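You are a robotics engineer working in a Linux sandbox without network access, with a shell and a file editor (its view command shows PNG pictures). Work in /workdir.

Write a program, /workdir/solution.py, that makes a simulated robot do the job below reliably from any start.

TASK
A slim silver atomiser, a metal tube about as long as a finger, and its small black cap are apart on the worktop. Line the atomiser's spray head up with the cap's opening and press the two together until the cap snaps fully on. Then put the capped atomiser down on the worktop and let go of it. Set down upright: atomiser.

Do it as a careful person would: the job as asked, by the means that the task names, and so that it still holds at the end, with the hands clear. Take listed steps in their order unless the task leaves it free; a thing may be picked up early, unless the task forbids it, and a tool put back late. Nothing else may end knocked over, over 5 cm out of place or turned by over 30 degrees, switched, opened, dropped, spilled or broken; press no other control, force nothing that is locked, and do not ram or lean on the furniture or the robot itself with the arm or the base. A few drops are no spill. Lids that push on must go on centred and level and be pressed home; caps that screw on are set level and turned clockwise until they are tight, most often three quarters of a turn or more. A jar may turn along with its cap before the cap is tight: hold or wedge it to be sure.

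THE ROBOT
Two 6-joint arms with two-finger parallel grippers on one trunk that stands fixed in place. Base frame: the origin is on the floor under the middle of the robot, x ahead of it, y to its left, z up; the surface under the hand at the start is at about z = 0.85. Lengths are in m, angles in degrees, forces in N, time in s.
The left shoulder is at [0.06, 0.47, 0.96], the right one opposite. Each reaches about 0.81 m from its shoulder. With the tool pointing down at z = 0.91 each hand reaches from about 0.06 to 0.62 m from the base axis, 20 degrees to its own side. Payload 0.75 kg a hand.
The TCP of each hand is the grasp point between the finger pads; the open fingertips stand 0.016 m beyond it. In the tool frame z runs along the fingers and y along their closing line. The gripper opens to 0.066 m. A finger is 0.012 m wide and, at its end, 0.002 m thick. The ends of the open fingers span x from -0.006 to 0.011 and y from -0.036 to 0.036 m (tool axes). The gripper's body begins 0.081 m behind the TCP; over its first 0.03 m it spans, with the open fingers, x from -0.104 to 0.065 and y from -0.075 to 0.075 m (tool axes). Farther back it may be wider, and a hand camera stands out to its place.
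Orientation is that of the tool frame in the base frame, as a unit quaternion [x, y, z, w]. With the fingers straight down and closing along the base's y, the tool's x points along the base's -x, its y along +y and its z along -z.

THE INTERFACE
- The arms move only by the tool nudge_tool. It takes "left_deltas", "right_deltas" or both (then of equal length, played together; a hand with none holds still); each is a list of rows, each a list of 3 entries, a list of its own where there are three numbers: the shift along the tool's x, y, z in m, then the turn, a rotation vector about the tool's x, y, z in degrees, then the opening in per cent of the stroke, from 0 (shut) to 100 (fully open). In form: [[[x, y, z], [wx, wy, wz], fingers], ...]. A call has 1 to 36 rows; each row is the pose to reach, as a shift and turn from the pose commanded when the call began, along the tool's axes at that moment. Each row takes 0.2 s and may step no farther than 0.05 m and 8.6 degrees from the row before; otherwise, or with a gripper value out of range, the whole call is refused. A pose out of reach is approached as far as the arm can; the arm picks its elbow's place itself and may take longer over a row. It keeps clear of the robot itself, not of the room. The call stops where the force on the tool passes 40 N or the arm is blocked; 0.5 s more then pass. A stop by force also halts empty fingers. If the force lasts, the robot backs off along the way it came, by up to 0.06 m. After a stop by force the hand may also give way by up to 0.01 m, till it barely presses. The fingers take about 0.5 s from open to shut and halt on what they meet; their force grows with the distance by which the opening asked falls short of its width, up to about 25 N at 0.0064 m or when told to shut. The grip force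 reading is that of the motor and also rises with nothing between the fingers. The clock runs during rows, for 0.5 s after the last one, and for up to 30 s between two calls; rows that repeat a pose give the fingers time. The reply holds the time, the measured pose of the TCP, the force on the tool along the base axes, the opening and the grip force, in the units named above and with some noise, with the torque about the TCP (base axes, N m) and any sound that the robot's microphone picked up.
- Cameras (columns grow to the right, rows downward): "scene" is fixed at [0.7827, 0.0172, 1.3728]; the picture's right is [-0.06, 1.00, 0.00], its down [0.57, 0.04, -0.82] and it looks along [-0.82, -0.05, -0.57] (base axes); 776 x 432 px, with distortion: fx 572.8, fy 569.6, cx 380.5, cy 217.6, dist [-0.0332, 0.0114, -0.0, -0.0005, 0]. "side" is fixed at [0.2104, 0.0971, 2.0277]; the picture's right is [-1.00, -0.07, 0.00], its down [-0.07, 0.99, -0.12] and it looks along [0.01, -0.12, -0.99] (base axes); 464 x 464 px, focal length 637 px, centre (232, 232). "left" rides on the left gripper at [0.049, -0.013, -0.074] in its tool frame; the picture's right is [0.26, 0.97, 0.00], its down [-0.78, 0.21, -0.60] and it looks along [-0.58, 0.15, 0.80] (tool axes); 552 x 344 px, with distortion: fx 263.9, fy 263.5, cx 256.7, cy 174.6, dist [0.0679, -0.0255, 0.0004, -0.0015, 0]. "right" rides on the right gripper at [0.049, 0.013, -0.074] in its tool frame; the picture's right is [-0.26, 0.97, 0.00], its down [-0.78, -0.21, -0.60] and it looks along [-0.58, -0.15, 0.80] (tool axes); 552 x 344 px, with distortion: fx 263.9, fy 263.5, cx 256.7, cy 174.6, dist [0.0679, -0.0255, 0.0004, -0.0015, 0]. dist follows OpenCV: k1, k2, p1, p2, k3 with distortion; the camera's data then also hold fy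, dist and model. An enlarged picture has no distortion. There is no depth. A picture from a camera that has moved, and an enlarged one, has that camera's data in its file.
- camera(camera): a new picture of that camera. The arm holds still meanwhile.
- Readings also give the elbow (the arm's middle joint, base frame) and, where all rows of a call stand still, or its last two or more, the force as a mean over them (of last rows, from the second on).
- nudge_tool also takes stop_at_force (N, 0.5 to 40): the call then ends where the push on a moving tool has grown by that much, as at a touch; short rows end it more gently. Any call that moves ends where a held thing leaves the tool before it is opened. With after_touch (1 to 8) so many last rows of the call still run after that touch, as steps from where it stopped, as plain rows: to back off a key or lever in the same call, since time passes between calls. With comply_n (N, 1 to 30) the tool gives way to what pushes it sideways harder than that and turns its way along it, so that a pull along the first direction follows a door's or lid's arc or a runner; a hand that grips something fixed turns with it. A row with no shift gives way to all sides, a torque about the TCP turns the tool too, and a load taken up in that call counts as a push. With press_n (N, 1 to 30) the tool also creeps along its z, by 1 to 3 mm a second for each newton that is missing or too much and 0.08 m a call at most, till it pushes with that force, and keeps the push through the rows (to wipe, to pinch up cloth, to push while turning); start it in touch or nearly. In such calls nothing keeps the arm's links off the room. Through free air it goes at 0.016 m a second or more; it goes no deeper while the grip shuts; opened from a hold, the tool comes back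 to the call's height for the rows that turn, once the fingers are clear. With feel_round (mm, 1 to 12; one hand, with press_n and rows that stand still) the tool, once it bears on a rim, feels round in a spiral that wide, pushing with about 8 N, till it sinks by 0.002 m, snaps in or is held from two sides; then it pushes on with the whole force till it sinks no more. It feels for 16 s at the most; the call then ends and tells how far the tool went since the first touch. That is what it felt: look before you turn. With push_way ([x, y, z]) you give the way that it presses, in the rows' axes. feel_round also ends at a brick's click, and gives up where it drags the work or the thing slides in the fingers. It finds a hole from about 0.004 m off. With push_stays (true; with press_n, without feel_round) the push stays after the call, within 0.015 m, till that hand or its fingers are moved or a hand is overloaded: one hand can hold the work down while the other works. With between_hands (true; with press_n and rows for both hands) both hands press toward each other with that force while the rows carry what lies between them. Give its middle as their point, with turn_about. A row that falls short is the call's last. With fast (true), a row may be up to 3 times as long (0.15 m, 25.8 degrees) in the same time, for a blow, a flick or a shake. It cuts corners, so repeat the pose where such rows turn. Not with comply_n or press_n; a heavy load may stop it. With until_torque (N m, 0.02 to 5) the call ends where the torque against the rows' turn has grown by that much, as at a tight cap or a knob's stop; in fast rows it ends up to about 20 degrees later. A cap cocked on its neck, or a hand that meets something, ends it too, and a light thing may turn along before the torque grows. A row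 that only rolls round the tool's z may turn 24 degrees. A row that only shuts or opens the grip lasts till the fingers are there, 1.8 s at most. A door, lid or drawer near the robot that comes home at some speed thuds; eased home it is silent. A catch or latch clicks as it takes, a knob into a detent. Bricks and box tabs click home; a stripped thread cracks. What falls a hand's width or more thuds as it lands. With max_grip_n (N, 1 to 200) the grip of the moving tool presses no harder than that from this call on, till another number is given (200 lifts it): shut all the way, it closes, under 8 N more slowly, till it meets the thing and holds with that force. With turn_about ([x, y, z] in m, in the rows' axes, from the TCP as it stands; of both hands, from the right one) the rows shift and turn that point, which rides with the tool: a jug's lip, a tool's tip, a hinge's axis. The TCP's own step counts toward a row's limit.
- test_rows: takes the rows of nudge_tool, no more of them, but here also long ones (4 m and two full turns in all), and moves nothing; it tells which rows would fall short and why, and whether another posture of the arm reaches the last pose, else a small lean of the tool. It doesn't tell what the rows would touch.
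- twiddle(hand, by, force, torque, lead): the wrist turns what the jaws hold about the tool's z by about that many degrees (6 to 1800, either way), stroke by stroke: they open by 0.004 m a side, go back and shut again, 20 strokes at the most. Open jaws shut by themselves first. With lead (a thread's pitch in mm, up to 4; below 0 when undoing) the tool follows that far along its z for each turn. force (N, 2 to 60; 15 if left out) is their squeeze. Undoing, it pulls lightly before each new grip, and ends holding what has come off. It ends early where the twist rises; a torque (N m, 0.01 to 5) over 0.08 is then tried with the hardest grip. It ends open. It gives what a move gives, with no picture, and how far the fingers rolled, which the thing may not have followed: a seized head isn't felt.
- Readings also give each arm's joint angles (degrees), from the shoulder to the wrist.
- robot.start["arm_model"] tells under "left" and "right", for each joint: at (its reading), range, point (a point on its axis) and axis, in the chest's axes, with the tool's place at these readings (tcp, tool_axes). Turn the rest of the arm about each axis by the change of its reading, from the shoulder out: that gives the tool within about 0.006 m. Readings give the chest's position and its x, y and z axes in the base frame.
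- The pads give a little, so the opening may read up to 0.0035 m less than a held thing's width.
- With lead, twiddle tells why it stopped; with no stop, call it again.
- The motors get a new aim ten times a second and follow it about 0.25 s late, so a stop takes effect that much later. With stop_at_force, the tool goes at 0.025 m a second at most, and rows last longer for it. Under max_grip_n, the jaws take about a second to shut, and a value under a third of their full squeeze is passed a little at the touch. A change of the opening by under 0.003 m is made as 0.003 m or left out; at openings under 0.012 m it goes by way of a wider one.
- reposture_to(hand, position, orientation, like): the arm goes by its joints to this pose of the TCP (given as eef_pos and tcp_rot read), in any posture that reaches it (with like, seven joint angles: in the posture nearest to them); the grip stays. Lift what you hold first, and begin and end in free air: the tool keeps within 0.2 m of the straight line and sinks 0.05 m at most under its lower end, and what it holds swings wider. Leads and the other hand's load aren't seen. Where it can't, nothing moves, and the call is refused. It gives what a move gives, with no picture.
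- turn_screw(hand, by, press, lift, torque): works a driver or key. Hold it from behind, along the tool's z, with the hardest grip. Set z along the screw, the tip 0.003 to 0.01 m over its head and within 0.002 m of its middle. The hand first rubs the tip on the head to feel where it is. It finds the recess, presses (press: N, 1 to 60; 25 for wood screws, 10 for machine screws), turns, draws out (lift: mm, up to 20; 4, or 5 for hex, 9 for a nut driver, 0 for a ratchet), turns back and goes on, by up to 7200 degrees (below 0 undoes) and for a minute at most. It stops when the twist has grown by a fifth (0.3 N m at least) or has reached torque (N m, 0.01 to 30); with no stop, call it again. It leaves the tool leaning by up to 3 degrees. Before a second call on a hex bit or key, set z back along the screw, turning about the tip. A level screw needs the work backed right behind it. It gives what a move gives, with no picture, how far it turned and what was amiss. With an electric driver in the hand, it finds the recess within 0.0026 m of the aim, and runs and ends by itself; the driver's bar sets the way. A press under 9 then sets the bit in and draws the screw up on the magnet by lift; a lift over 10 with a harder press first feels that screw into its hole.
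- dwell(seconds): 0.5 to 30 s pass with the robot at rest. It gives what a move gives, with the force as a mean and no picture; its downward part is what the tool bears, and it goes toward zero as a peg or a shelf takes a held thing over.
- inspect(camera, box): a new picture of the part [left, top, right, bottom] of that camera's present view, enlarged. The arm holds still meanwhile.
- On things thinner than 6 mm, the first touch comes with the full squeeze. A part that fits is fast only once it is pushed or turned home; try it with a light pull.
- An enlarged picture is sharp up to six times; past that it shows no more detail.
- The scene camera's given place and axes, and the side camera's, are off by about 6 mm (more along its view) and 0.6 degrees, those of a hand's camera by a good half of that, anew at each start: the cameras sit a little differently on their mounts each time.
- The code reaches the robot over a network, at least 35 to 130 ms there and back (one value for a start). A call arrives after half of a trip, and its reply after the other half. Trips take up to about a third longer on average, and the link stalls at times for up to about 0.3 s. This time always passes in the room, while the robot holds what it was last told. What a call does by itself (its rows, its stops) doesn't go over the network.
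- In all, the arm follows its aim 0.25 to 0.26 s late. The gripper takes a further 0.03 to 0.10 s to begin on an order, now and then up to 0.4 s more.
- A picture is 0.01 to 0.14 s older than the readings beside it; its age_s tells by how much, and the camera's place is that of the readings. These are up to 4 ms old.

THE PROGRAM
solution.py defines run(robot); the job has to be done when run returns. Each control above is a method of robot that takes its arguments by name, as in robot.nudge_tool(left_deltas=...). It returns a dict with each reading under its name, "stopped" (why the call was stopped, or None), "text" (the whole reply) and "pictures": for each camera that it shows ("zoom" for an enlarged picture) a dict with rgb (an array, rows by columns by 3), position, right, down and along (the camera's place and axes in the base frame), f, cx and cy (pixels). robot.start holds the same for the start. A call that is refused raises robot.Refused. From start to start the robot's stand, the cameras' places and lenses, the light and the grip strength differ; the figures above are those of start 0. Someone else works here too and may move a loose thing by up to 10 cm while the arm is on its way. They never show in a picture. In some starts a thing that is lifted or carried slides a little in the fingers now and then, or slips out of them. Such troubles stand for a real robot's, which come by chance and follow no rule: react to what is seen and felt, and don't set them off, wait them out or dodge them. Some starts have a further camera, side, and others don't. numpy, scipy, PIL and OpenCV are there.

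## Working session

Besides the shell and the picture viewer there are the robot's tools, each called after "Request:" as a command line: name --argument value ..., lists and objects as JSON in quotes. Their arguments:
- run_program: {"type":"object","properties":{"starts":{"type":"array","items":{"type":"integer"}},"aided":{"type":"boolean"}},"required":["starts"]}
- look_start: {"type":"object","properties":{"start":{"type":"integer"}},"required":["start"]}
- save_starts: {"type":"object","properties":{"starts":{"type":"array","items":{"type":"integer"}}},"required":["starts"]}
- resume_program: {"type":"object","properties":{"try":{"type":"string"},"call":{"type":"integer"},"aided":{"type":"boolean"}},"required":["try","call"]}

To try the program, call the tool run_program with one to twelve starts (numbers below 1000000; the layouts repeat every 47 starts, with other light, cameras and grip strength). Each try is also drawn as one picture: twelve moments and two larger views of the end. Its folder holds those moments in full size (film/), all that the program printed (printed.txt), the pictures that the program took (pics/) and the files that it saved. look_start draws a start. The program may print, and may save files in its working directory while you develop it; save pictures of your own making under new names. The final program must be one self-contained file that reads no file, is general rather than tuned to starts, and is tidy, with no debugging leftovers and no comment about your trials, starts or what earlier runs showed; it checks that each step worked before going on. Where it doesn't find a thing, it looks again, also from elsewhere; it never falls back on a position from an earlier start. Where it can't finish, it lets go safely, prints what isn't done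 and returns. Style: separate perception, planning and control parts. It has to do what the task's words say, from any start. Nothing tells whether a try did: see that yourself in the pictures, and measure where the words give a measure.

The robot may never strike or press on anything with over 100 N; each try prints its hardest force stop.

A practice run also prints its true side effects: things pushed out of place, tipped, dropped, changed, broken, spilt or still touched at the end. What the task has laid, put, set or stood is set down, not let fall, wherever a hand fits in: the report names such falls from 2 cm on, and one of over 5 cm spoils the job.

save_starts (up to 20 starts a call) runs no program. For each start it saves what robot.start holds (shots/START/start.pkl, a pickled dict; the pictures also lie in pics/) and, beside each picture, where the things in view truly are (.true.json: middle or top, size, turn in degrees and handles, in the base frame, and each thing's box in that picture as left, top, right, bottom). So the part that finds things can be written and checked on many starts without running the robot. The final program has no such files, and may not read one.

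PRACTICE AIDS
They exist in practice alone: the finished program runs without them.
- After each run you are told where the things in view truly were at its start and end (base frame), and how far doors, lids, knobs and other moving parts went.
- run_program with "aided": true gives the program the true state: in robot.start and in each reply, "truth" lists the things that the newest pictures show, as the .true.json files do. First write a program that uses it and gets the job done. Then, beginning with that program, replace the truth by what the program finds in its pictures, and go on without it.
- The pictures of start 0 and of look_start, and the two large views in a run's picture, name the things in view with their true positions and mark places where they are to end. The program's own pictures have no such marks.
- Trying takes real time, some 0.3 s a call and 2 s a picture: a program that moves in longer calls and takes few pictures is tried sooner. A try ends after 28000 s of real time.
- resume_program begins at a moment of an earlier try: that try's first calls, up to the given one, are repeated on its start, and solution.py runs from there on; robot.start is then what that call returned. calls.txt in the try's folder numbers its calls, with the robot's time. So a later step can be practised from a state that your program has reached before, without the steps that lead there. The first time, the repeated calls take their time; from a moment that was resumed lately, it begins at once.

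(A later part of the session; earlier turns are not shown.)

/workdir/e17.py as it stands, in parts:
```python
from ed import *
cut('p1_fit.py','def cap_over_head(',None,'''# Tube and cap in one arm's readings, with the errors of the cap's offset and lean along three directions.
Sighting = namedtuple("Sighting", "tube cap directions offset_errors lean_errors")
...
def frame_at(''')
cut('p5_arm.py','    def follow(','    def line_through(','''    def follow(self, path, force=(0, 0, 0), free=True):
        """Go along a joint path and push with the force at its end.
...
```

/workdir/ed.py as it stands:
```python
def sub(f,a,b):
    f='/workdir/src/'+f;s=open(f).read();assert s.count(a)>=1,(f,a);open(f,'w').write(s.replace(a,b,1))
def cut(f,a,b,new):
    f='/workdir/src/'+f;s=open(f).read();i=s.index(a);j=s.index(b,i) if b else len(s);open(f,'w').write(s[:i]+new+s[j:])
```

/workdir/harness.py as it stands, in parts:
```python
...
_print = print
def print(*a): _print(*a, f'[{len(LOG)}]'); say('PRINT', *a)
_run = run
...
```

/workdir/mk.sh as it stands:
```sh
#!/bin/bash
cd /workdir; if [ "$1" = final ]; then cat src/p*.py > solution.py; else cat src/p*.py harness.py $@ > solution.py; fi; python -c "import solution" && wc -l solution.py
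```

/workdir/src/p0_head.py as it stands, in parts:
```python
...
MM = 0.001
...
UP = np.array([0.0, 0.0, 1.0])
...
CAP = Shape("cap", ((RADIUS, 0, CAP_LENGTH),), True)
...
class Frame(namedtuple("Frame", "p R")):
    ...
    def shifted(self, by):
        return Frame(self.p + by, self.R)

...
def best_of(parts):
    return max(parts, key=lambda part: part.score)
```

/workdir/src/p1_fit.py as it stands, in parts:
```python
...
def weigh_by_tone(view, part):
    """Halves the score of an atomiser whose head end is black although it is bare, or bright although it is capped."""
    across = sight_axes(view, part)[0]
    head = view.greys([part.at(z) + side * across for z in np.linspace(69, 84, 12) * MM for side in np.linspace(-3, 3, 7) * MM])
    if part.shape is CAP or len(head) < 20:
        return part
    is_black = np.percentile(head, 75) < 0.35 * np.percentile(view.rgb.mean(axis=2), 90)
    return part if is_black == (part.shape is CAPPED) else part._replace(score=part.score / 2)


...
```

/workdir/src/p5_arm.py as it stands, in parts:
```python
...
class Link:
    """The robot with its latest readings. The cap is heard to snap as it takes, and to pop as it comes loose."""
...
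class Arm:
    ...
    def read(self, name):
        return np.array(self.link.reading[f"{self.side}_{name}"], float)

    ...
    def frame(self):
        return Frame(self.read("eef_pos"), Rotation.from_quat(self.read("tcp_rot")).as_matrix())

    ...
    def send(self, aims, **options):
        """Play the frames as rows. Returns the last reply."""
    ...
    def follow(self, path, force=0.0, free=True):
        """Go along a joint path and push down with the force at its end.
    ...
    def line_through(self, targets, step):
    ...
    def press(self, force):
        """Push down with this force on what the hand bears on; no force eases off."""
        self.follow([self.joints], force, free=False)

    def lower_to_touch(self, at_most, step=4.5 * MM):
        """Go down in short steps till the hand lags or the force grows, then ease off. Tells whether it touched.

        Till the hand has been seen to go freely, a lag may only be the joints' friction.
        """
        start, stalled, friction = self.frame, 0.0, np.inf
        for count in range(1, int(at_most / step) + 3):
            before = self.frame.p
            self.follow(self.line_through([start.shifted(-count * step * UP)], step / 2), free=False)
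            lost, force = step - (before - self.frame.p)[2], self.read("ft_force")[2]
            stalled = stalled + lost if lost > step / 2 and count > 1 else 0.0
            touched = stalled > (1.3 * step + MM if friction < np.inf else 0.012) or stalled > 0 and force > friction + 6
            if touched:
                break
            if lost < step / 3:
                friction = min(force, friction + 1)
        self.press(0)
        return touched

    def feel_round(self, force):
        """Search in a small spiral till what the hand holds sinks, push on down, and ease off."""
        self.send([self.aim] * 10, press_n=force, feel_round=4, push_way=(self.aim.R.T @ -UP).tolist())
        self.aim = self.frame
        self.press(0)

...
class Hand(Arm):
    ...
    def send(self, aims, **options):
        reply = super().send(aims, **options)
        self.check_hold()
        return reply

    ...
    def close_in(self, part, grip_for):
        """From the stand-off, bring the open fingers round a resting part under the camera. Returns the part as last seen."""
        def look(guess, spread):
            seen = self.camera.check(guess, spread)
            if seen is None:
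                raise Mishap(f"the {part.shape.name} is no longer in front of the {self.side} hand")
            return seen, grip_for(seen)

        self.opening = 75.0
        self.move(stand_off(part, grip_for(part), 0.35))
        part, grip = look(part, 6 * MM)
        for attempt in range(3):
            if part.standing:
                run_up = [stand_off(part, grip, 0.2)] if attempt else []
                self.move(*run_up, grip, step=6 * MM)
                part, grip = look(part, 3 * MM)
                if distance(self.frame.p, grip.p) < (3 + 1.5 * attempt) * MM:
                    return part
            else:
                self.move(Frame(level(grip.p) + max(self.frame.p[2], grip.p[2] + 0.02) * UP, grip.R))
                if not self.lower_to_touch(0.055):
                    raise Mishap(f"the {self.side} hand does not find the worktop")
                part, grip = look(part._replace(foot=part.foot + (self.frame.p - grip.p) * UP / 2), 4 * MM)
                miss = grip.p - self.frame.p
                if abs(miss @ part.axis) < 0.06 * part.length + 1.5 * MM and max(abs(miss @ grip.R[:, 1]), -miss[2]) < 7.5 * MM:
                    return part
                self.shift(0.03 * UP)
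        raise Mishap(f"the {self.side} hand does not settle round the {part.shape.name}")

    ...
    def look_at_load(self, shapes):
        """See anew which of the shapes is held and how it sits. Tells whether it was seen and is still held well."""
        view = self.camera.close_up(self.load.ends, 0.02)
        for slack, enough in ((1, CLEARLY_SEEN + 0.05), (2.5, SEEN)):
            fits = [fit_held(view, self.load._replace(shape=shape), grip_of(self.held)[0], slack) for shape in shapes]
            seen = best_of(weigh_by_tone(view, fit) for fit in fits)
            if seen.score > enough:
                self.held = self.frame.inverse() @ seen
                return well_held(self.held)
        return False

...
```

```bash
cd /workdir; cat > e18.py <<'E'
from ed import *
cut('p5_arm.py','    def lower_to_touch(','    def feel_round(','''    def lower_to_touch(self, at_most, step=4.5 * MM):
        """Go down in short steps till the hand stalls and the force grows, then ease off. Tells whether it touched.

        The force reading includes the joints' friction, which shows while the hand goes freely.
        """
        friction, touched = 11.0, False
        self.follow(self.line_through([self.frame.shifted(-step * UP)], step / 2), free=False)
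        for _ in range(int(at_most / step) + 4):
            before = self.frame.p
            stopped = self.send([self.aim.shifted(-step * UP)] * 3)["stopped"]
            sunk, force = (before - self.frame.p)[2], self.read("ft_force")[2]
            touched = bool(stopped) or sunk < step / 2 and force > friction + 5
            if touched:
                break
            if sunk > 0.75 * step:
                friction = np.clip(force, 6, friction + 1)
        self.press(0)
        return touched

''')
sub('p5_arm.py','if not self.lower_to_touch(0.055):','if not self.lower_to_touch(self.frame.p[2] - grip.p[2] + 0.02):')
sub('p5_arm.py','''            seen = best_of(weigh_by_tone(view, fit) for fit in fits)
''','''            seen = max(fits, key=lambda fit: weigh_by_tone(view, fit).score)
''')
sub('p1_fit.py','if part.shape is CAP or len(head) < 20:','if part.shape is CAP or len(head) < 65:')
E
python e18.py
cat > sc4.py <<'E'

# fault injection: the fingers open briefly in a chosen move, unknown to the program
FAULTS = {
 'tube-lift': lambda names, side: side == 'right' and 'pick_up' in names and names[0:2] == ['move', 'move'] and 'close_in' not in names and 'shift' in names,
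 'tube-swing': lambda names, side: side == 'right' and names[0] == 'swing_to' and names[1] == 'hold_upright',
 'tube-stand': lambda names, side: side == 'right' and 'stand' in names and 'put_down' not in names and 'lower_to_touch' not in names,
 'cap-lift': lambda names, side: side == 'left' and 'pick_up' in names and 'shift' in names and 'close_in' not in names,
 'cap-swing': lambda names, side: side == 'left' and 'find_head' in names and 'swing_to' in names,
 'cap-over': lambda names, side: side == 'left' and 'line_up' in names and 'find_head' not in names,
 'cap-on': lambda names, side: side == 'left' and 'slip_on' in names and 'lower_to_touch' in names,
 'capped-lift': lambda names, side: side == 'right' and 'put_down' in names and 'shift' in names and 'let_go' not in names,
}
def scenario(robot):
    rng = np.random.default_rng(int(abs(robot.start['left_eef_pos'][0]) * 1e4) + SEED)
    todo = list(rng.choice(CHOICE, COUNT, replace=False)); _print('FAULTS', [str(t) for t in todo])
    skip = {'cap-on': int(rng.integers(1, 5))}
    real = Link.call
    def call(self, control, **a):
        if control == 'nudge_tool' and 'press_n' not in a:
            side = 'left' if 'left_deltas' in a else 'right'; rows = a[side + '_deltas']
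            f, names = sys._getframe(1), []
            while f:
                if f.f_code.co_name not in ('send', 'follow') and f.f_code.co_name[0] not in '_<': names.append(f.f_code.co_name)
                f = f.f_back
            for name in todo:
                if rows[-1][2] == 0 and self.reading[side + '_gripper_width'] > 0.008 and FAULTS[name](names, side):
                    if skip.get(name, 0) > 0: skip[name] -= 1; break
                    todo.remove(name); k = max(int(rng.uniform(0.3, 1.0) * len(rows)), 1) if name != 'cap-over' else len(rows) - 1
                    k = min(k, 30); last = rows[min(k, len(rows) - 1)]
                    a[side + '_deltas'] = rows[:k] + [[last[0], last[1], o] for o in (45, 45, 45, 0, 0, 0)]
                    print('INJECT', name, k, len(rows))
                    reply = real(self, control, **a); reply['stopped'] = 'the held thing left the tool'
                    return reply
        return real(self, control, **a)
    Link.call = call
    _run(robot)
E
cat > cfg.py <<'E'
SEED = 0; COUNT = 1; CHOICE = ['tube-lift', 'tube-swing', 'tube-stand', 'capped-lift']
E
./mk.sh sc4.py cfg.py
```

```text
1769 solution.py
```

Request:
run_program --starts '[34,35,36,37,38,39]' --aided true

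```text
start 34: the program ran to its end; ended at 261 s after 172 calls; force stops 0; side effects: none; picture: runs/029_start34/film.png
truly, at the start (base frame, m): atomiser middle [0.367, -0.05, 0.858], turned -90.0 degrees; worktop top [0.63, -0.17, 0.85], turned -90.0 degrees; atomiser cap middle [0.4, 0.08, 0.862], turned -90.0 degrees; kitchen scale tare button middle [0.554, -0.255, 0.869], slid to -0.0 (shut 0.0, open 0.002); kitchen scale middle [0.64, -0.2, 0.859], turned -90.0 degrees; tumbler middle [0.565, -0.39, 0.896], turned -90.0 degrees; slice of bread middle [0.629, 0.02, 0.863]; side plate middle [0.63, 0.02, 0.86], turned -90.0 degrees; top right drawer middle [0.492, -0.168, 0.689], slid to 0.0 (shut 0.0, open 0.4); cereal bowl middle [0.61, 0.22, 0.884], turned -90.0 degrees
truly, at the end (base frame, m): atomiser middle [0.379, -0.046, 0.893], turned -141.0 degrees; worktop top [0.63, -0.17, 0.85], turned -90.0 degrees; atomiser cap middle [0.379, -0.046, 0.929], turned -92.0 degrees; kitchen scale tare button middle [0.554, -0.255, 0.869], slid to -0.0 (shut 0.0, open 0.002); tumbler middle [0.565, -0.39, 0.896], turned -90.0 degrees; sponge middle [0.58, 0.38, 0.866]; cereal bowl middle [0.61, 0.22, 0.884], turned -90.0 degrees; kitchen scale middle [0.64, -0.2, 0.859], turned -90.0 degrees; top left drawer middle [0.492, 0.278, 0.689], slid to 0.0 (shut 0.0, open 0.4); top right drawer middle [0.492, -0.168, 0.689], slid to 0.0 (shut 0.0, open 0.4); mug middle [0.575, -0.56, 0.897], turned -110.0 degrees
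truly, parts that move: kitchen scale tare button slides from 0 (shut) to 2 (open) mm: -0 at the start, -0 to -0 on the way, -0 at the end; top right drawer slides from 0 (shut) to 400 (open) mm: 0 at the start, 0 to 0 on the way, 0 at the end; top left drawer slides from 0 (shut) to 400 (open) mm: 0 at the start, 0 to 0 on the way, 0 at the end; toaster cancel button slides from 0 (shut) to 2 (open) mm: -0 at the start, -0 to -0 on the way, -0 at the end; middle right drawer slides from 0 (shut) to 400 (open) mm: 0 at the start, 0 to 0 on the way, 0 at the end
FAULTS ['capped-lift']
Starting over: the atomiser is no longer in front of the right hand. [11]
INJECT capped-lift 2 3 [105]
Starting over: the right arm was stopped: the held thing left the tool. [106]
Starting over: the capped atomiser had shifted in the fingers. [127]
The atomiser is capped and stands on the worktop. [172]
calls 172 pics 52 cpu 40 t 260.7

start 35: the program ran to its end; ended at 244 s after 175 calls; force stops 0; side effects: none; picture: runs/029_start35/film.png
truly, at the start (base frame, m): atomiser middle [0.367, -0.1, 0.858], turned -90.0 degrees; worktop top [0.63, -0.22, 0.85], turned -90.0 degrees; atomiser cap middle [0.4, 0.03, 0.862], turned -90.0 degrees; kitchen scale tare button middle [0.554, -0.305, 0.869], slid to -0.0 (shut 0.0, open 0.002); kitchen scale middle [0.64, -0.25, 0.859], turned -90.0 degrees; tumbler middle [0.565, -0.44, 0.896], turned -90.0 degrees; slice of bread middle [0.629, -0.03, 0.863]; side plate middle [0.63, -0.03, 0.86], turned -90.0 degrees; top right drawer middle [0.492, -0.218, 0.689], slid to 0.0 (shut 0.0, open 0.4); cereal bowl middle [0.61, 0.17, 0.884], turned -90.0 degrees; toaster cancel button middle [0.675, -0.44, 0.888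], slid to -0.0 (shut 0.0, open 0.002); sponge middle [0.58, 0.33, 0.866]
truly, at the end (base frame, m): atomiser middle [0.373, -0.092, 0.893], turned 109.0 degrees; atomiser cap middle [0.373, -0.092, 0.929], turned -97.0 degrees; kitchen scale tare button middle [0.554, -0.305, 0.869], slid to -0.0 (shut 0.0, open 0.002); sponge middle [0.58, 0.33, 0.866]; tumbler middle [0.565, -0.44, 0.896], turned -90.0 degrees; cereal bowl middle [0.61, 0.17, 0.884], turned -90.0 degrees; kitchen scale middle [0.64, -0.25, 0.859], turned -90.0 degrees; top left drawer middle [0.492, 0.228, 0.689], slid to 0.0 (shut 0.0, open 0.4); top right drawer middle [0.492, -0.218, 0.689], slid to 0.0 (shut 0.0, open 0.4)
truly, parts that move: kitchen scale tare button slides from 0 (shut) to 2 (open) mm: -0 at the start, -0 to -0 on the way, -0 at the end; top right drawer slides from 0 (shut) to 400 (open) mm: 0 at the start, 0 to 0 on the way, 0 at the end; toaster cancel button slides from 0 (shut) to 2 (open) mm: -0 at the start, -0 to -0 on the way, -0 at the end; top left drawer slides from 0 (shut) to 400 (open) mm: 0 at the start, 0 to 0 on the way, 0 at the end
FAULTS ['tube-stand']
Starting over: the atomiser is no longer in front of the right hand. [11]
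INJECT tube-stand 1 2 [36]
Starting over: the atomiser is not in the right hand. [37]
Starting over: the atomiser had to be laid anew. [77]
The atomiser is capped and stands on the worktop. [175]
calls 175 pics 49 cpu 34 t 244.0

start 36: the program ran to its end; ended at 288 s after 202 calls; force stops 0; side effects: none; picture: runs/029_start36/film.png
truly, at the start (base frame, m): atomiser middle [0.367, -0.05, 0.858], turned -90.0 degrees; worktop top [0.63, -0.17, 0.85], turned -90.0 degrees; atomiser cap middle [0.4, 0.08, 0.862], turned -90.0 degrees; cereal bowl middle [0.61, 0.22, 0.884], turned -90.0 degrees; kitchen scale tare button middle [0.554, -0.255, 0.869], slid to -0.0 (shut 0.0, open 0.002); sponge middle [0.58, 0.38, 0.866]; slice of bread middle [0.629, 0.02, 0.863]; side plate middle [0.63, 0.02, 0.86], turned -90.0 degrees; kitchen scale middle [0.64, -0.2, 0.859], turned -90.0 degrees; top left drawer middle [0.492, 0.278, 0.689], slid to 0.0 (shut 0.0, open 0.4); tumbler middle [0.565, -0.39, 0.896], turned -90.0 degrees; top right drawer middle [0.492, -0.168, 0.689], slid to 0.0 (shut 0.0, open 0.4); dish brush middle [0.735, 0.24, 0.87], turned -87.0 degrees
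truly, at the end (base frame, m): atomiser middle [0.392, -0.047, 0.893], turned -147.0 degrees; worktop top [0.63, -0.17, 0.85], turned -90.0 degrees; atomiser cap middle [0.392, -0.047, 0.929], turned -99.0 degrees; kitchen scale tare button middle [0.554, -0.255, 0.869], slid to -0.0 (shut 0.0, open 0.002); tumbler middle [0.565, -0.39, 0.896], turned -90.0 degrees; sponge middle [0.58, 0.38, 0.866]; cereal bowl middle [0.61, 0.22, 0.884], turned -90.0 degrees; kitchen scale middle [0.64, -0.2, 0.859], turned -90.0 degrees; top left drawer middle [0.492, 0.278, 0.689], slid to 0.0 (shut 0.0, open 0.4); top right drawer middle [0.492, -0.168, 0.689], slid to 0.0 (shut 0.0, open 0.4)
truly, parts that move: kitchen scale tare button slides from 0 (shut) to 2 (open) mm: -0 at the start, -0 to -0 on the way, -0 at the end; top left drawer slides from 0 (shut) to 400 (open) mm: 0 at the start, 0 to 0 on the way, 0 at the end; top right drawer slides from 0 (shut) to 400 (open) mm: 0 at the start, 0 to 0 on the way, 0 at the end; toaster cancel button slides from 0 (shut) to 2 (open) mm: -0 at the start, -0 to -0 on the way, -0 at the end; middle right drawer slides from 0 (shut) to 400 (open) mm: 0 at the start, 0 to 0 on the way, 0 at the end
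FAULTS ['capped-lift']
Starting over: the atomiser is no longer in front of the right hand. [11]
Starting over: the atomiser had to be laid anew. [56]
INJECT capped-lift 1 3 [134]
Starting over: the right arm was stopped: the held thing left the tool. [135]
Starting over: the capped atomiser had shifted in the fingers. [157]
The atomiser is capped and stands on the worktop. [202]
calls 202 pics 49 cpu 36 t 287.6

start 37: the program ran to its end; ended at 162 s after 106 calls; force stops 0; side effects: none; picture: runs/029_start37/film.png
truly, at the start (base frame, m): atomiser middle [0.367, -0.1, 0.858], turned -90.0 degrees; worktop top [0.63, -0.22, 0.85], turned -90.0 degrees; atomiser cap middle [0.4, 0.03, 0.862], turned -90.0 degrees; cereal bowl middle [0.61, 0.17, 0.884], turned -90.0 degrees; kitchen scale tare button middle [0.554, -0.305, 0.869], slid to -0.0 (shut 0.0, open 0.002); sponge middle [0.58, 0.33, 0.866]; slice of bread middle [0.629, -0.03, 0.863]; side plate middle [0.63, -0.03, 0.86], turned -90.0 degrees; kitchen scale middle [0.64, -0.25, 0.859], turned -90.0 degrees; top right drawer middle [0.492, -0.218, 0.689], slid to 0.0 (shut 0.0, open 0.4); top left drawer middle [0.492, 0.228, 0.689], slid to 0.0 (shut 0.0, open 0.4); tumbler middle [0.565, -0.44, 0.896], turned -90.0 degrees; dish brush middle [0.735, 0.19, 0.87], turned -87.0 degrees
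truly, at the end (base frame, m): atomiser middle [0.372, -0.108, 0.893], turned 176.0 degrees; worktop top [0.63, -0.22, 0.85], turned -90.0 degrees; atomiser cap middle [0.372, -0.108, 0.929], turned -106.0 degrees; kitchen scale tare button middle [0.554, -0.305, 0.869], slid to -0.0 (shut 0.0, open 0.002); sponge middle [0.58, 0.33, 0.866]; tumbler middle [0.565, -0.44, 0.896], turned -90.0 degrees; cereal bowl middle [0.61, 0.17, 0.884], turned -90.0 degrees; kitchen scale middle [0.64, -0.25, 0.859], turned -90.0 degrees; top right drawer middle [0.492, -0.218, 0.689], slid to 0.0 (shut 0.0, open 0.4); top left drawer middle [0.492, 0.228, 0.689], slid to 0.0 (shut 0.0, open 0.4)
truly, parts that move: kitchen scale tare button slides from 0 (shut) to 2 (open) mm: -0 at the start, -0 to -0 on the way, -0 at the end; top right drawer slides from 0 (shut) to 400 (open) mm: 0 at the start, 0 to 0 on the way, 0 at the end; top left drawer slides from 0 (shut) to 400 (open) mm: 0 at the start, 0 to 0 on the way, 0 at the end; toaster cancel button slides from 0 (shut) to 2 (open) mm: -0 at the start, -0 to -0 on the way, -0 at the end; middle right drawer slides from 0 (shut) to 400 (open) mm: 0 at the start, 0 to 0 on the way, 0 at the end
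FAULTS ['capped-lift']
INJECT capped-lift 2 3 [84]
Starting over: the right arm was stopped: the held thing left the tool. [85]
The atomiser is capped and stands on the worktop. [106]
calls 106 pics 32 cpu 25 t 161.7

start 38: the program ran to its end; ended at 221 s after 140 calls; force stops 0; side effects: none; picture: runs/029_start38/film.png
truly, at the start (base frame, m): atomiser middle [0.367, -0.05, 0.858], turned -90.0 degrees; worktop top [0.63, -0.17, 0.85], turned -90.0 degrees; atomiser cap middle [0.4, 0.08, 0.862], turned -90.0 degrees; cereal bowl middle [0.61, 0.22, 0.884], turned -90.0 degrees; kitchen scale tare button middle [0.554, -0.255, 0.869], slid to -0.0 (shut 0.0, open 0.002); sponge middle [0.58, 0.38, 0.866]; slice of bread middle [0.629, 0.019, 0.863]; side plate middle [0.63, 0.02, 0.86], turned -90.0 degrees; kitchen scale middle [0.64, -0.2, 0.859], turned -90.0 degrees
truly, at the end (base frame, m): atomiser middle [0.356, -0.044, 0.893], turned -110.0 degrees; worktop top [0.63, -0.17, 0.85], turned -90.0 degrees; atomiser cap middle [0.356, -0.044, 0.929], turned -102.0 degrees; kitchen scale tare button middle [0.554, -0.255, 0.869], slid to -0.0 (shut 0.0, open 0.002); tumbler middle [0.565, -0.39, 0.896], turned -90.0 degrees; sponge middle [0.58, 0.38, 0.866]; cereal bowl middle [0.61, 0.22, 0.884], turned -90.0 degrees; kitchen scale middle [0.64, -0.2, 0.859], turned -90.0 degrees; top left drawer middle [0.492, 0.278, 0.689], slid to 0.0 (shut 0.0, open 0.4); top right drawer middle [0.492, -0.168, 0.689], slid to 0.0 (shut 0.0, open 0.4); mug middle [0.575, -0.56, 0.897], turned -110.0 degrees
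truly, parts that move: kitchen scale tare button slides from 0 (shut) to 2 (open) mm: -0 at the start, -0 to -0 on the way, -0 at the end; top left drawer slides from 0 (shut) to 400 (open) mm: 0 at the start, 0 to 0 on the way, 0 at the end; top right drawer slides from 0 (shut) to 400 (open) mm: 0 at the start, 0 to 0 on the way, 0 at the end; middle right drawer slides from 0 (shut) to 400 (open) mm: 0 at the start, 0 to 0 on the way, 0 at the end
FAULTS ['tube-stand']
Starting over: the atomiser is no longer in front of the right hand. [11]
INJECT tube-stand 1 2 [36]
Starting over: the atomiser is not in the right hand. [37]
The atomiser is capped and stands on the worktop. [140]
calls 140 pics 43 cpu 31 t 220.4

start 39: the program ran to its end; ended at 326 s after 162 calls; force stops 0; side effects: none; picture: runs/029_start39/film.png
truly, at the start (base frame, m): atomiser middle [0.367, -0.1, 0.858], turned -90.0 degrees; worktop top [0.63, -0.22, 0.85], turned -90.0 degrees; atomiser cap middle [0.4, 0.03, 0.862], turned -90.0 degrees; cereal bowl middle [0.61, 0.17, 0.884], turned -90.0 degrees; kitchen scale tare button middle [0.554, -0.305, 0.869], slid to -0.0 (shut 0.0, open 0.002); sponge middle [0.58, 0.33, 0.866]; slice of bread middle [0.629, -0.031, 0.863]; side plate middle [0.63, -0.03, 0.86], turned -90.0 degrees; top left drawer middle [0.492, 0.228, 0.689], slid to 0.0 (shut 0.0, open 0.4); kitchen scale middle [0.64, -0.25, 0.859], turned -90.0 degrees; tumbler middle [0.565, -0.44, 0.896], turned -90.0 degrees; top right drawer middle [0.492, -0.218, 0.689], slid to 0.0 (shut 0.0, open 0.4); dish brush middle [0.735, 0.19, 0.87], turned -87.0 degrees
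truly, at the end (base frame, m): atomiser middle [0.365, -0.106, 0.893], turned 177.0 degrees; worktop top [0.63, -0.22, 0.85], turned -90.0 degrees; kitchen scale tare button middle [0.554, -0.305, 0.869], slid to -0.0 (shut 0.0, open 0.002); atomiser cap middle [0.4, 0.03, 0.862], turned -90.0 degrees; sponge middle [0.58, 0.33, 0.866]; tumbler middle [0.565, -0.44, 0.896], turned -90.0 degrees; cereal bowl middle [0.61, 0.17, 0.884], turned -90.0 degrees; kitchen scale middle [0.64, -0.25, 0.859], turned -90.0 degrees; top right drawer middle [0.492, -0.218, 0.689], slid to 0.0 (shut 0.0, open 0.4); top left drawer middle [0.492, 0.228, 0.689], slid to 0.0 (shut 0.0, open 0.4)
truly, parts that move: kitchen scale tare button slides from 0 (shut) to 2 (open) mm: -0 at the start, -0 to -0 on the way, -0 at the end; top left drawer slides from 0 (shut) to 400 (open) mm: 0 at the start, 0 to 0 on the way, 0 at the end; top right drawer slides from 0 (shut) to 400 (open) mm: 0 at the start, 0 to 0 on the way, 0 at the end; toaster cancel button slides from 0 (shut) to 2 (open) mm: -0 at the start, -0 to -0 on the way, -0 at the end; middle right drawer slides from 0 (shut) to 400 (open) mm: 0 at the start, 0 to 0 on the way, 0 at the end
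FAULTS ['tube-stand']
INJECT tube-stand 1 2 [29]
Starting over: the atomiser is not in the right hand. [30]
Starting over: the atomiser has moved. [43]
Starting over: the atomiser is not where it was. [47]
Starting over: the atomiser has moved. [53]
Starting over: the atomiser is not where it was. [57]
Starting over: the atomiser has moved. [64]
Starting over: the atomiser is not where it was. [68]
Starting over: the atomiser has moved. [74]
Starting over: the atomiser is not where it was. [78]
Starting over: the atomiser has moved. [85]
Starting over: the atomiser is not where it was. [89]
Starting over: the atomiser has moved. [96]
Starting over: the atomiser is not where it was. [100]
Starting over: the atomiser has moved. [107]
Starting over: the atomiser is not where it was. [111]
Starting over: the atomiser has moved. [118]
Starting over: the atomiser is not where it was. [122]
Starting over: the atomiser has moved. [129]
Starting over: the atomiser is not where it was. [133]
Starting over: the atomiser has moved. [140]
Starting over: the atomiser is not where it was. [144]
Starting over: the atomiser has moved. [150]
Starting over: the atomiser is not where it was. [154]
Starting over: the atomiser has moved. [161]
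Not done: the cap is not snapped onto the atomiser. [162]
calls 162 pics 117 cpu 131 t 325.9
```

```bash
cd /workdir && ls && wc -l src/*.py && cat cfg.py && cat sc4.py && cat mk.sh
```

```text
cfg.py
cs.py
dev.py
e1.py
e10.py
e11.py
e12.py
e13.py
e14.py
e15.py
e16.py
e17.py
e18.py
e2.py
e3.py
e4.py
e5.py
e6.py
e7.py
e8.py
e9.py
ed.py
f1.py
f10.py
f11.py
f12.py
f13.py
f2.py
f3.py
f4.py
f5.py
f6.py
f7.py
f8.py
f9.py
fingers.pkl
g1.py
harness.py
j1.py
kin.py
last.sh
lg.py
lib0.py
lu.py
m.png
m0.png
m1.png
m2.png
mk.sh
mont.py
old
pics
plot.py
probe.py
runs
sc1.py
sc2.py
sc3.py
sc4.py
shots
sm.sh
solution.py
src
st.py
start0
tab.py
tr.sh
v1.py
vw.py
  141 src/p0_head.py
  358 src/p1_fit.py
   85 src/p2_map.py
  133 src/p3_cam.py
  258 src/p4_plan.py
  273 src/p5_arm.py
  416 src/p6_job.py
 1664 total
SEED = 0; COUNT = 1; CHOICE = ['tube-lift', 'tube-swing', 'tube-stand', 'capped-lift']

# fault injection: the fingers open briefly in a chosen move, unknown to the program
FAULTS = {
 'tube-lift': lambda names, side: side == 'right' and 'pick_up' in names and names[0:2] == ['move', 'move'] and 'close_in' not in names and 'shift' in names,
 'tube-swing': lambda names, side: side == 'right' and names[0] == 'swing_to' and names[1] == 'hold_upright',
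 'tube-stand': lambda names, side: side == 'right' and 'stand' in names and 'put_down' not in names and 'lower_to_touch' not in names,
 'cap-lift': lambda names, side: side == 'left' and 'pick_up' in names and 'shift' in names and 'close_in' not in names,
 'cap-swing': lambda names, side: side == 'left' and 'find_head' in names and 'swing_to' in names,
 'cap-over': lambda names, side: side == 'left' and 'line_up' in names and 'find_head' not in names,
 'cap-on': lambda names, side: side == 'left' and 'slip_on' in names and 'lower_to_touch' in names,
 'capped-lift': lambda names, side: side == 'right' and 'put_down' in names and 'shift' in names and 'let_go' not in names,
}
def scenario(robot):
    rng = np.random.default_rng(int(abs(robot.start['left_eef_pos'][0]) * 1e4) + SEED)
    todo = list(rng.choice(CHOICE, COUNT, replace=False)); _print('FAULTS', [str(t) for t in todo])
    skip = {'cap-on': int(rng.integers(1, 5))}
    real = Link.call
    def call(self, control, **a):
        if control == 'nudge_tool' and 'press_n' not in a:
            side = 'left' if 'left_deltas' in a else 'right'; rows = a[side + '_deltas']
            f, names = sys._getframe(1), []
            while f:
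                if f.f_code.co_name not in ('send', 'follow') and f.f_code.co_name[0] not in '_<': names.append(f.f_code.co_name)
                f = f.f_back
            for name in todo:
                if rows[-1][2] == 0 and self.reading[side + '_gripper_width'] > 0.008 and FAULTS[name](names, side):
                    if skip.get(name, 0) > 0: skip[name] -= 1; break
                    todo.remove(name); k = max(int(rng.uniform(0.3, 1.0) * len(rows)), 1) if name != 'cap-over' else len(rows) - 1
                    k = min(k, 30); last = rows[min(k, len(rows) - 1)]
                    a[side + '_deltas'] = rows[:k] + [[last[0], last[1], o] for o in (45, 45, 45, 0, 0, 0)]
                    print('INJECT', name, k, len(rows))
                    reply = real(self, control, **a); reply['stopped'] = 'the held thing left the tool'
                    return reply
        return real(self, control, **a)
    Link.call = call
    _run(robot)
#!/bin/bash
cd /workdir; if [ "$1" = final ]; then cat src/p*.py > solution.py; else cat src/p*.py harness.py $@ > solution.py; fi; python -c "import solution" && wc -l solution.py
```

```bash
cd /workdir && cat src/p6_job.py
```

```text
class Finder:
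    """Keeps track of the parts that rest on the worktop."""

    def __init__(self, link, hands):
        self.hands = hands
        self.fixed = [Camera(link, name) for name in ("scene", "side") if name in link.robot.start["pictures"]]
        self.known, self.false_leads = {}, []
        # The shapes of the known parts that a hand has laid down, and whose way round is certain.
        self.laid = set()

    def note(self, part):
        self.known[part.shape] = part
        return part

    def forget(self, part):
        self.known.pop(part.shape, None)
        self.laid.discard(part.shape)

    def doubt(self, part):
        """The part was not where it had been seen: what shows there counts for less from now on."""
        self.forget(part)
        self.false_leads.append(part.middle)

    def cameras(self):
        """Ever more places to look from: the fixed cameras, these again with the hands away, the free hands' cameras."""
        free = [hand for hand in self.hands if not hand.held]
        yield from self.fixed
        if any([hand.park() for hand in free]):
            yield from self.fixed
        for hand in free:
            for frame in lookout_frames(hand.kinematics):
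                hand.swing_to(frame)
                yield hand.camera
            hand.park()

    def locate(self, *shapes):
        """A resting part of one of the shapes: as last seen, else the first clear sighting, else the best faint one."""
        for shape in shapes:
            if shape in self.known:
                return self.known[shape]
        found = []
        for camera in self.cameras():
            for part in filter(None, map(camera.find, shapes)):
                doubts = sum(distance(part.middle, place) < 0.03 for place in self.false_leads)
                found.append(part._replace(score=part.score - 0.1 * doubts))
            if any(map(is_clear, found)):
                break
        if not found:
            raise Mishap(f"the {shapes[0].name} is nowhere to be seen")
        return self.note(best_of(found))


class Job:
    """The steps of the task. After a mishap they begin again and skip what is already in place."""

    ATTEMPTS = 24

    def __init__(self, robot):
        self.link = Link(robot)
        self.hands = left, right = Hand(self.link, "left"), Hand(self.link, "right")
        left.other, right.other = right, left
        self.finder = Finder(self.link, self.hands)
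        self.holder = self.capper = self.layout = None
        # Whether the holder has the atomiser's foot on the worktop.
        self.standing = False
        # The true vertical in the capper's readings, as the standing cap showed it.
        self.capper_up = None
        # How often the cap has been brought to the head in its present grip.
        self.tries = 0

    def run(self):
        for _ in range(self.ATTEMPTS):
            try:
                self.back_off()
                self.choose_hands()
                if not self.link.snapped:
                    self.hold_upright()
                    self.brace()
                    self.put_cap_on()
                self.put_down()
                print("The atomiser is capped and stands on the worktop.")
                return
            except Mishap as mishap:
                print(f"Starting over: {mishap}.")
        self.give_up()

    def choose_hands(self):
        """The hand on the tube's side holds it, the other one brings the cap."""
        if self.holder:
            return
        tube, cap = self.finder.locate(TUBE), self.finder.locate(CAP)
        self.capper, self.holder = self.hands if tube.middle[1] < cap.middle[1] else self.hands[::-1]
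        top_views = [TopView(View(camera.first)) for camera in self.finder.fixed]
        self.holder.spots, self.capper.spots = rank_spots(top_views, [tube, cap])

    def atomiser_shapes(self):
        """What the atomiser may look like now. A cap that is not accounted for may sit loosely on it."""
        if self.link.snapped:
            return [CAPPED]
        return [TUBE] if self.capper.held or CAP in self.finder.known else [TUBE, CAPPED]

    # ---- taking and laying down

    def pick_up(self, hand, part, grip_for):
        """Go to a resting part, look for it afresh, take it and lift it. Returns it as it rested."""
        if not hand.other.held:
            hand.other.park()
        hand.opening = 100.0
        for _ in range(3):
            hand.swing_to(stand_off(part, grip_for(part)))
            before, part = part, hand.camera.find(part.shape, part)
            if not part:
                self.finder.doubt(before)
                raise Mishap(f"the {before.shape.name} is not where it was")
            self.finder.note(part)
            miss = distance(level(part.middle), level(before.middle))
            if miss > 0.04 or grip_for(part).angle_to(grip_for(before)) > 25 * DEG:
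                raise Mishap(f"the {part.shape.name} has moved")
            if miss < 0.02:
                break
        self.finder.doubt(part)
        part = hand.close_in(part, grip_for)
        hand.grasp(part)
        self.finder.false_leads.pop()
        hand.shift(0.05 * UP)
        return part

    def lay_down(self, hand):
        """Lay what the hand holds on a free spot, the way that it is best taken again."""
        taker = self.capper if hand.held.shape is CAP else self.holder
        others = list(self.finder.known.values()) + ([hand.other.load] if hand.other.held else [])
        spots = [spot for spot in taker.spots if all(distance(level(part.middle), level(spot)) > 0.1 for part in others)]
        frame = plan_laying(hand.kinematics, hand.held, taker.kinematics, spots, hand.other.hull)
        if frame:
            hand.shift(max(0.04 - hand.hull.height, 0) * UP)
            hand.swing_to(frame)
        hand.lower_to_touch(hand.hull.height + 0.03)
        part = hand.load
        hand.let_go()
        if frame:
            self.finder.laid.add(self.finder.note(part.laid_flat()).shape)

    def fetch(self, hand, part, toward):
        """Take a part in the working grip. One that lies awkwardly for that is laid anew first, by either hand.

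        So is a cap that is found on its side: that shows which of its ends is open.
        """
        way_known = part.shape is not CAP or part.standing or CAP in self.finder.laid
        if way_known and can_take(hand.kinematics, part, working_grip(part, toward)):
            return self.pick_up(hand, part, lambda seen: working_grip(seen, toward))
        for helper in (hand, hand.other):
            way = plan_plain_grip(helper.kinematics, part)
            if way:
                if helper.held:
                    self.lay_down(helper)
                self.pick_up(helper, part, lambda seen: plain_grip(seen, *way))
                self.lay_down(helper)
                raise Mishap(f"the {part.shape.name} had to be laid anew")
        self.finder.doubt(part)
        raise Mishap(f"the {part.shape.name} is out of reach")

    def check_grip(self, hand):
        shapes = self.atomiser_shapes() if hand is self.holder else [CAP]
        if not hand.look_at_load(shapes):
            name = hand.held.shape.name
            self.lay_down(hand)
            raise Mishap(f"the {name} had shifted in the fingers")

    # ---- the tube

    def hold_upright(self):
        """End with the holder standing the atomiser on the worktop, clear of the cap."""
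        holder, capper = self.holder, self.capper
        if holder.held:
            self.check_grip(holder)
        elif capper.held:
            capper.park()
        atomiser = holder.load if holder.held else self.finder.locate(*self.atomiser_shapes())
        cap = self.finder.locate(CAP) if atomiser.shape is TUBE and not capper.held else None
        if self.standing and leaves_room(holder.frame, atomiser, capper.kinematics, cap):
            return
        self.standing = False
        self.layout = plan_layout(holder.kinematics, capper.kinematics, holder.spots, cap)
        if self.layout is None:
            raise Mishap("there is no place for both hands to work")
        if not holder.held:
            self.fetch(holder, atomiser, self.layout.holder_toward)
            self.check_grip(holder)
        elif holder.hull.height < 0.03:
            holder.shift(0.045 * UP)
        holder.swing_to(upright_frame(holder.held, self.layout.spot + 0.035 * UP, UP, self.layout.holder_toward))
        self.stand()

    def brace(self):
        """Hold the standing atomiser down on the worktop. If it has slid to the fingertips, take it deeper first."""
        holder = self.holder
        if holder.held.shape is TUBE and at_fingertips(holder.held):
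            tube, self.standing = holder.load, False
            holder.press(0)
            holder.let_go()
            holder.grasp(holder.close_in(tube, lambda seen: working_grip(seen, self.layout.holder_toward)))
            self.standing = True
        holder.press(4)

    def true_axis(self):
        """The held atomiser's axis in the room. The arm's readings of it are some degrees off, so other cameras weigh in."""
        tube = self.holder.load
        estimates = [(tube.axis, np.eye(3), np.full(3, 4 * DEG))]
        witnesses = [(self.finder.fixed[0], UP, 0.8 * DEG)]
        if self.capper_up is not None and distance(self.capper.frame.p, tube.top) < 0.12:
            witnesses.append((self.capper.camera, self.capper_up, 1.5 * DEG))
        for camera, up, error in witnesses:
            if camera.field.shows(tube.middle):
                view = camera.close_up(tube.ends, 0.04)
                seen = weigh_by_tone(view, fit_part(view, tube, np.eye(3) * 0.012, np.eye(3)[:2] * 4 * DEG))
                if seen.score > CLEARLY_SEEN and angle_between(seen.axis, tube.axis) < 14 * DEG:
                    deviations = np.array([error, 8 * DEG, 8 * DEG])
                    estimates.append((turn_onto(up, UP) @ seen.axis, sight_axes(view, seen), deviations))
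        return unit(weighted_mean(estimates))

    def stand(self):
        """Straighten the atomiser, which is held just above the worktop, and lower it onto its foot."""
        holder = self.holder
        self.check_grip(holder)
        holder.move(holder.frame.turned(turn_onto(self.true_axis(), UP), holder.load.foot))
        if not holder.lower_to_touch(0.07):
            raise Mishap("the atomiser does not meet the worktop")
        self.standing = True

    def put_down(self):
        """Set the capped atomiser down afresh, let go, and see that it stands with the hands away."""
        holder = self.holder
        if self.standing:
            self.standing = False
            holder.shift(0.02 * UP)
            self.stand()
        else:
            self.hold_upright()
        self.capper.park()
        self.check_grip(holder)
        atomiser, self.standing = Part(CAPPED, level(holder.load.foot) + TABLE_Z * UP, UP), False
        holder.let_go()
        holder.shift(0.08 * UP)
        holder.park()
        if not (self.finder.fixed[0].check(atomiser, 0.012) or self.finder.locate(CAPPED).axis[2] > 0.9):
            raise Mishap("the atomiser has fallen over")
        if not self.link.snapped:
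            raise Mishap("the cap has come loose")

    # ---- the cap

    def take_cap(self):
        cap = self.finder.locate(CAP)
        cap = self.fetch(self.capper, cap, side_approach(self.capper.kinematics, cap.middle))
        self.tries = 0
        if cap.standing:
            self.capper_up = cap.axis

    def take_cap_off(self):
        """Lift a cap that sits loosely on the atomiser."""
        capper, atomiser = self.capper, self.holder.load

        def grip_for(cap):
            return working_grip(cap, self.layout.capper_toward)

        cap = cap_of(atomiser._replace(axis=UP))
        capper.opening = 75.0
        capper.swing_to(stand_off(cap, grip_for(cap)))
        seen = capper.camera.check(atomiser, 0.012)
        if not seen:
            self.standing = False
            raise Mishap("the loose cap is not in the capper's view")
        capper.grasp(capper.close_in(cap_of(seen), grip_for))
        capper.move(capper.frame.shifted(0.04 * UP), step=5 * MM)
        self.holder.held = self.holder.held._replace(shape=TUBE)

    def over_head(self, tube, gap):
        """The capper's frame with the cap in line with the tube, this far above the head."""
        return upright_frame(self.capper.held, tube.at(TUBE_LENGTH + gap), tube.axis, self.layout.capper_toward)

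    def find_head(self):
        """Carry the cap toward the tube and find that in the capper's own readings, which differ from the holder's."""
        capper, toward = self.capper, self.layout.capper_toward
        tube = Part(TUBE, level(self.holder.load.foot) + TABLE_Z * UP, UP if self.capper_up is None else self.capper_up)
        back, aside = -heading(toward), heading(toward + capper.kinematics.side * np.pi / 2)

        def look(gap, offset, spread):
            frame = self.over_head(tube, gap).shifted(offset)
            if frame.p[2] > capper.frame.p[2] + 0.01:
                capper.shift((frame.p - capper.frame.p) * UP)
            capper.swing_to(frame)
            view = capper.camera.close_up([tube.at(0.04), tube.top], 0.01 + 2.5 * spread)
            return fit_upright(view, tube, spread, SHOULDER, behind=capper.load)

        self.check_grip(capper)
        looks = (look(gap, 0.11 * back + side * aside, 0.012) for gap, side in ((0.048, 0.04), (0.03, 0.06), (0.06, -0.04)))
        tube = next((seen for seen in looks if seen.score > SEEN), None)
        tube = tube and look(0.024, 0.04 * back, 6 * MM)
        if not tube or tube.score < SEEN - 0.05:
            self.standing = False
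            raise Mishap("the spray head is not in the capper's view")
        return tube

    def sight(self, tube, spread):
        """Look at cap and head from both hands. Returns the tube in the capper's readings, where it was known to this spread."""
        capper, holder = self.capper, self.holder
        sightings = [Sighting(tube, capper.load, np.eye(3), np.full(3, spread), np.full(3, spread / 0.05))]
        spread = max(spread, 3 * MM)
        view = capper.camera.close_up([tube.at(0.055), capper.load.top], 0.01 + spread)
        cap = fit_held(view, capper.load, grip_of(capper.held)[0], 0.7)
        if cap.score < SEEN - 0.05:
            raise Mishap("the cap has shifted in the fingers")
        capper.held = capper.frame.inverse() @ cap
        head = fit_upright(view, tube, spread, 0.08, behind=cap)
        if head.score > SEEN:
            sightings.append(sighting_in(view, head, cap, 0.7 * DEG))
        tube = tube_under(cap, sightings)

        def cap_over(own):
            rotation = turn_onto(tube.axis, own.axis)
            return Frame(own.top - rotation @ tube.top, rotation) @ cap

        view = holder.camera.close_up([holder.load.at(0.05), cap_over(holder.load).at(0.015)], 0.012)
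        own = fit_held(view, holder.load, grip_of(holder.held)[0], 0.5)
        if own.score > SEEN - 0.05:
            holder.held = holder.frame.inverse() @ own
            seen = fit_upright(view, cap_over(own), spread, 0, behind=own, opening=True)
            if seen.score > SEEN:
                sightings.append(sighting_in(view, own, seen, 2 * DEG))
        if len(sightings) < 2:
            raise Mishap("cap and spray head are not both in view")
        return tube_under(cap, sightings)

    def line_up(self):
        """Bring the cap in line just over the head. Always coming from above, the joints rest the same way each time."""
        capper, tube = self.capper, self.find_head()
        for attempt in range(8):
            gap = max(12 - 6 * attempt, 4) * MM
            capper.move(self.over_head(tube, gap + 0.025), self.over_head(tube, gap), step=4 * MM)
            tube = self.sight(tube, 1.5 * MM if attempt else 5 * MM)
            cap = capper.load
            gap = (cap.foot - tube.top) @ tube.axis
            in_line = distance(cap.foot, tube.at(TUBE_LENGTH + gap)) < (0.7 + 0.15 * attempt) * MM
            if attempt and in_line and gap < 8 * MM and angle_between(cap.axis, tube.axis) < (2.5 + 0.3 * attempt) * DEG:
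                return tube
        raise Mishap("the cap does not come in line with the spray head")

    def slip_on(self):
        """Lower the cap over the head to the tube's shoulder, feeling round for the opening if it bears on the head."""
        capper, shoulder = self.capper, self.line_up().at(SHOULDER)

        def height():
            return 0.0 if self.link.snapped else (capper.load.foot - shoulder)[2]

        capper.lower_to_touch(height() + 4 * MM, 3 * MM)
        if height() > 6 * MM:
            capper.feel_round(12)
        if abs(height()) > 6 * MM:
            raise Mishap("the cap does not go over the spray head")

    def put_cap_on(self):
        """Press the cap home, and let go of it under a light push, since a slight pull would pop it off again."""
        capper = self.capper
        if self.holder.held.shape is CAPPED:
            self.take_cap_off()
        elif not capper.held:
            self.take_cap()
        elif self.tries >= 2:
            self.lay_down(capper)
            self.finder.laid.discard(CAP)
            raise Mishap("the cap needs a fresh look and grip")
        self.tries += 1
        self.slip_on()
        for force in (8, 12, 17, 24):
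            if not self.link.snapped:
                capper.press(force)
        capper.press(5)
        if self.link.snapped:
            self.holder.held = self.holder.held._replace(shape=CAPPED)
            capper.let_go()
        if not self.link.snapped:
            raise Mishap("the cap has not snapped on")

    # ---- after a mishap

    def back_off(self):
        """Take the capper up and away from the head, and empty hands off the worktop."""
        self.standing = self.standing and bool(self.holder.held)
        for hand in self.hands:
            if hand.held and hand is self.capper and self.link.snapped:
                hand.let_go()
            if not hand.held and hand.opening < 75:
                hand.set_opening(75)
            in_the_way = hand.hull.gap(hand.other.hull) < 0.03 or hand.hull.height < 0.02
            if in_the_way and not (hand is self.holder and self.standing):
                hand.shift(0.05 * UP)

    def give_up(self):
        """Leave the parts on the worktop and the hands clear."""
        for hand in self.hands:
            try:
                if hand is self.holder and hand.held and self.standing:
                    hand.let_go()
                elif hand.held:
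                    self.lay_down(hand)
                hand.park()
            except Mishap as mishap:
                print(f"While letting go: {mishap}.")
        undone = "the capped atomiser may not be standing" if self.link.snapped else "the cap is not snapped onto the atomiser"
        print(f"Not done: {undone}.")


def run(robot):
    Job(robot).run()
```

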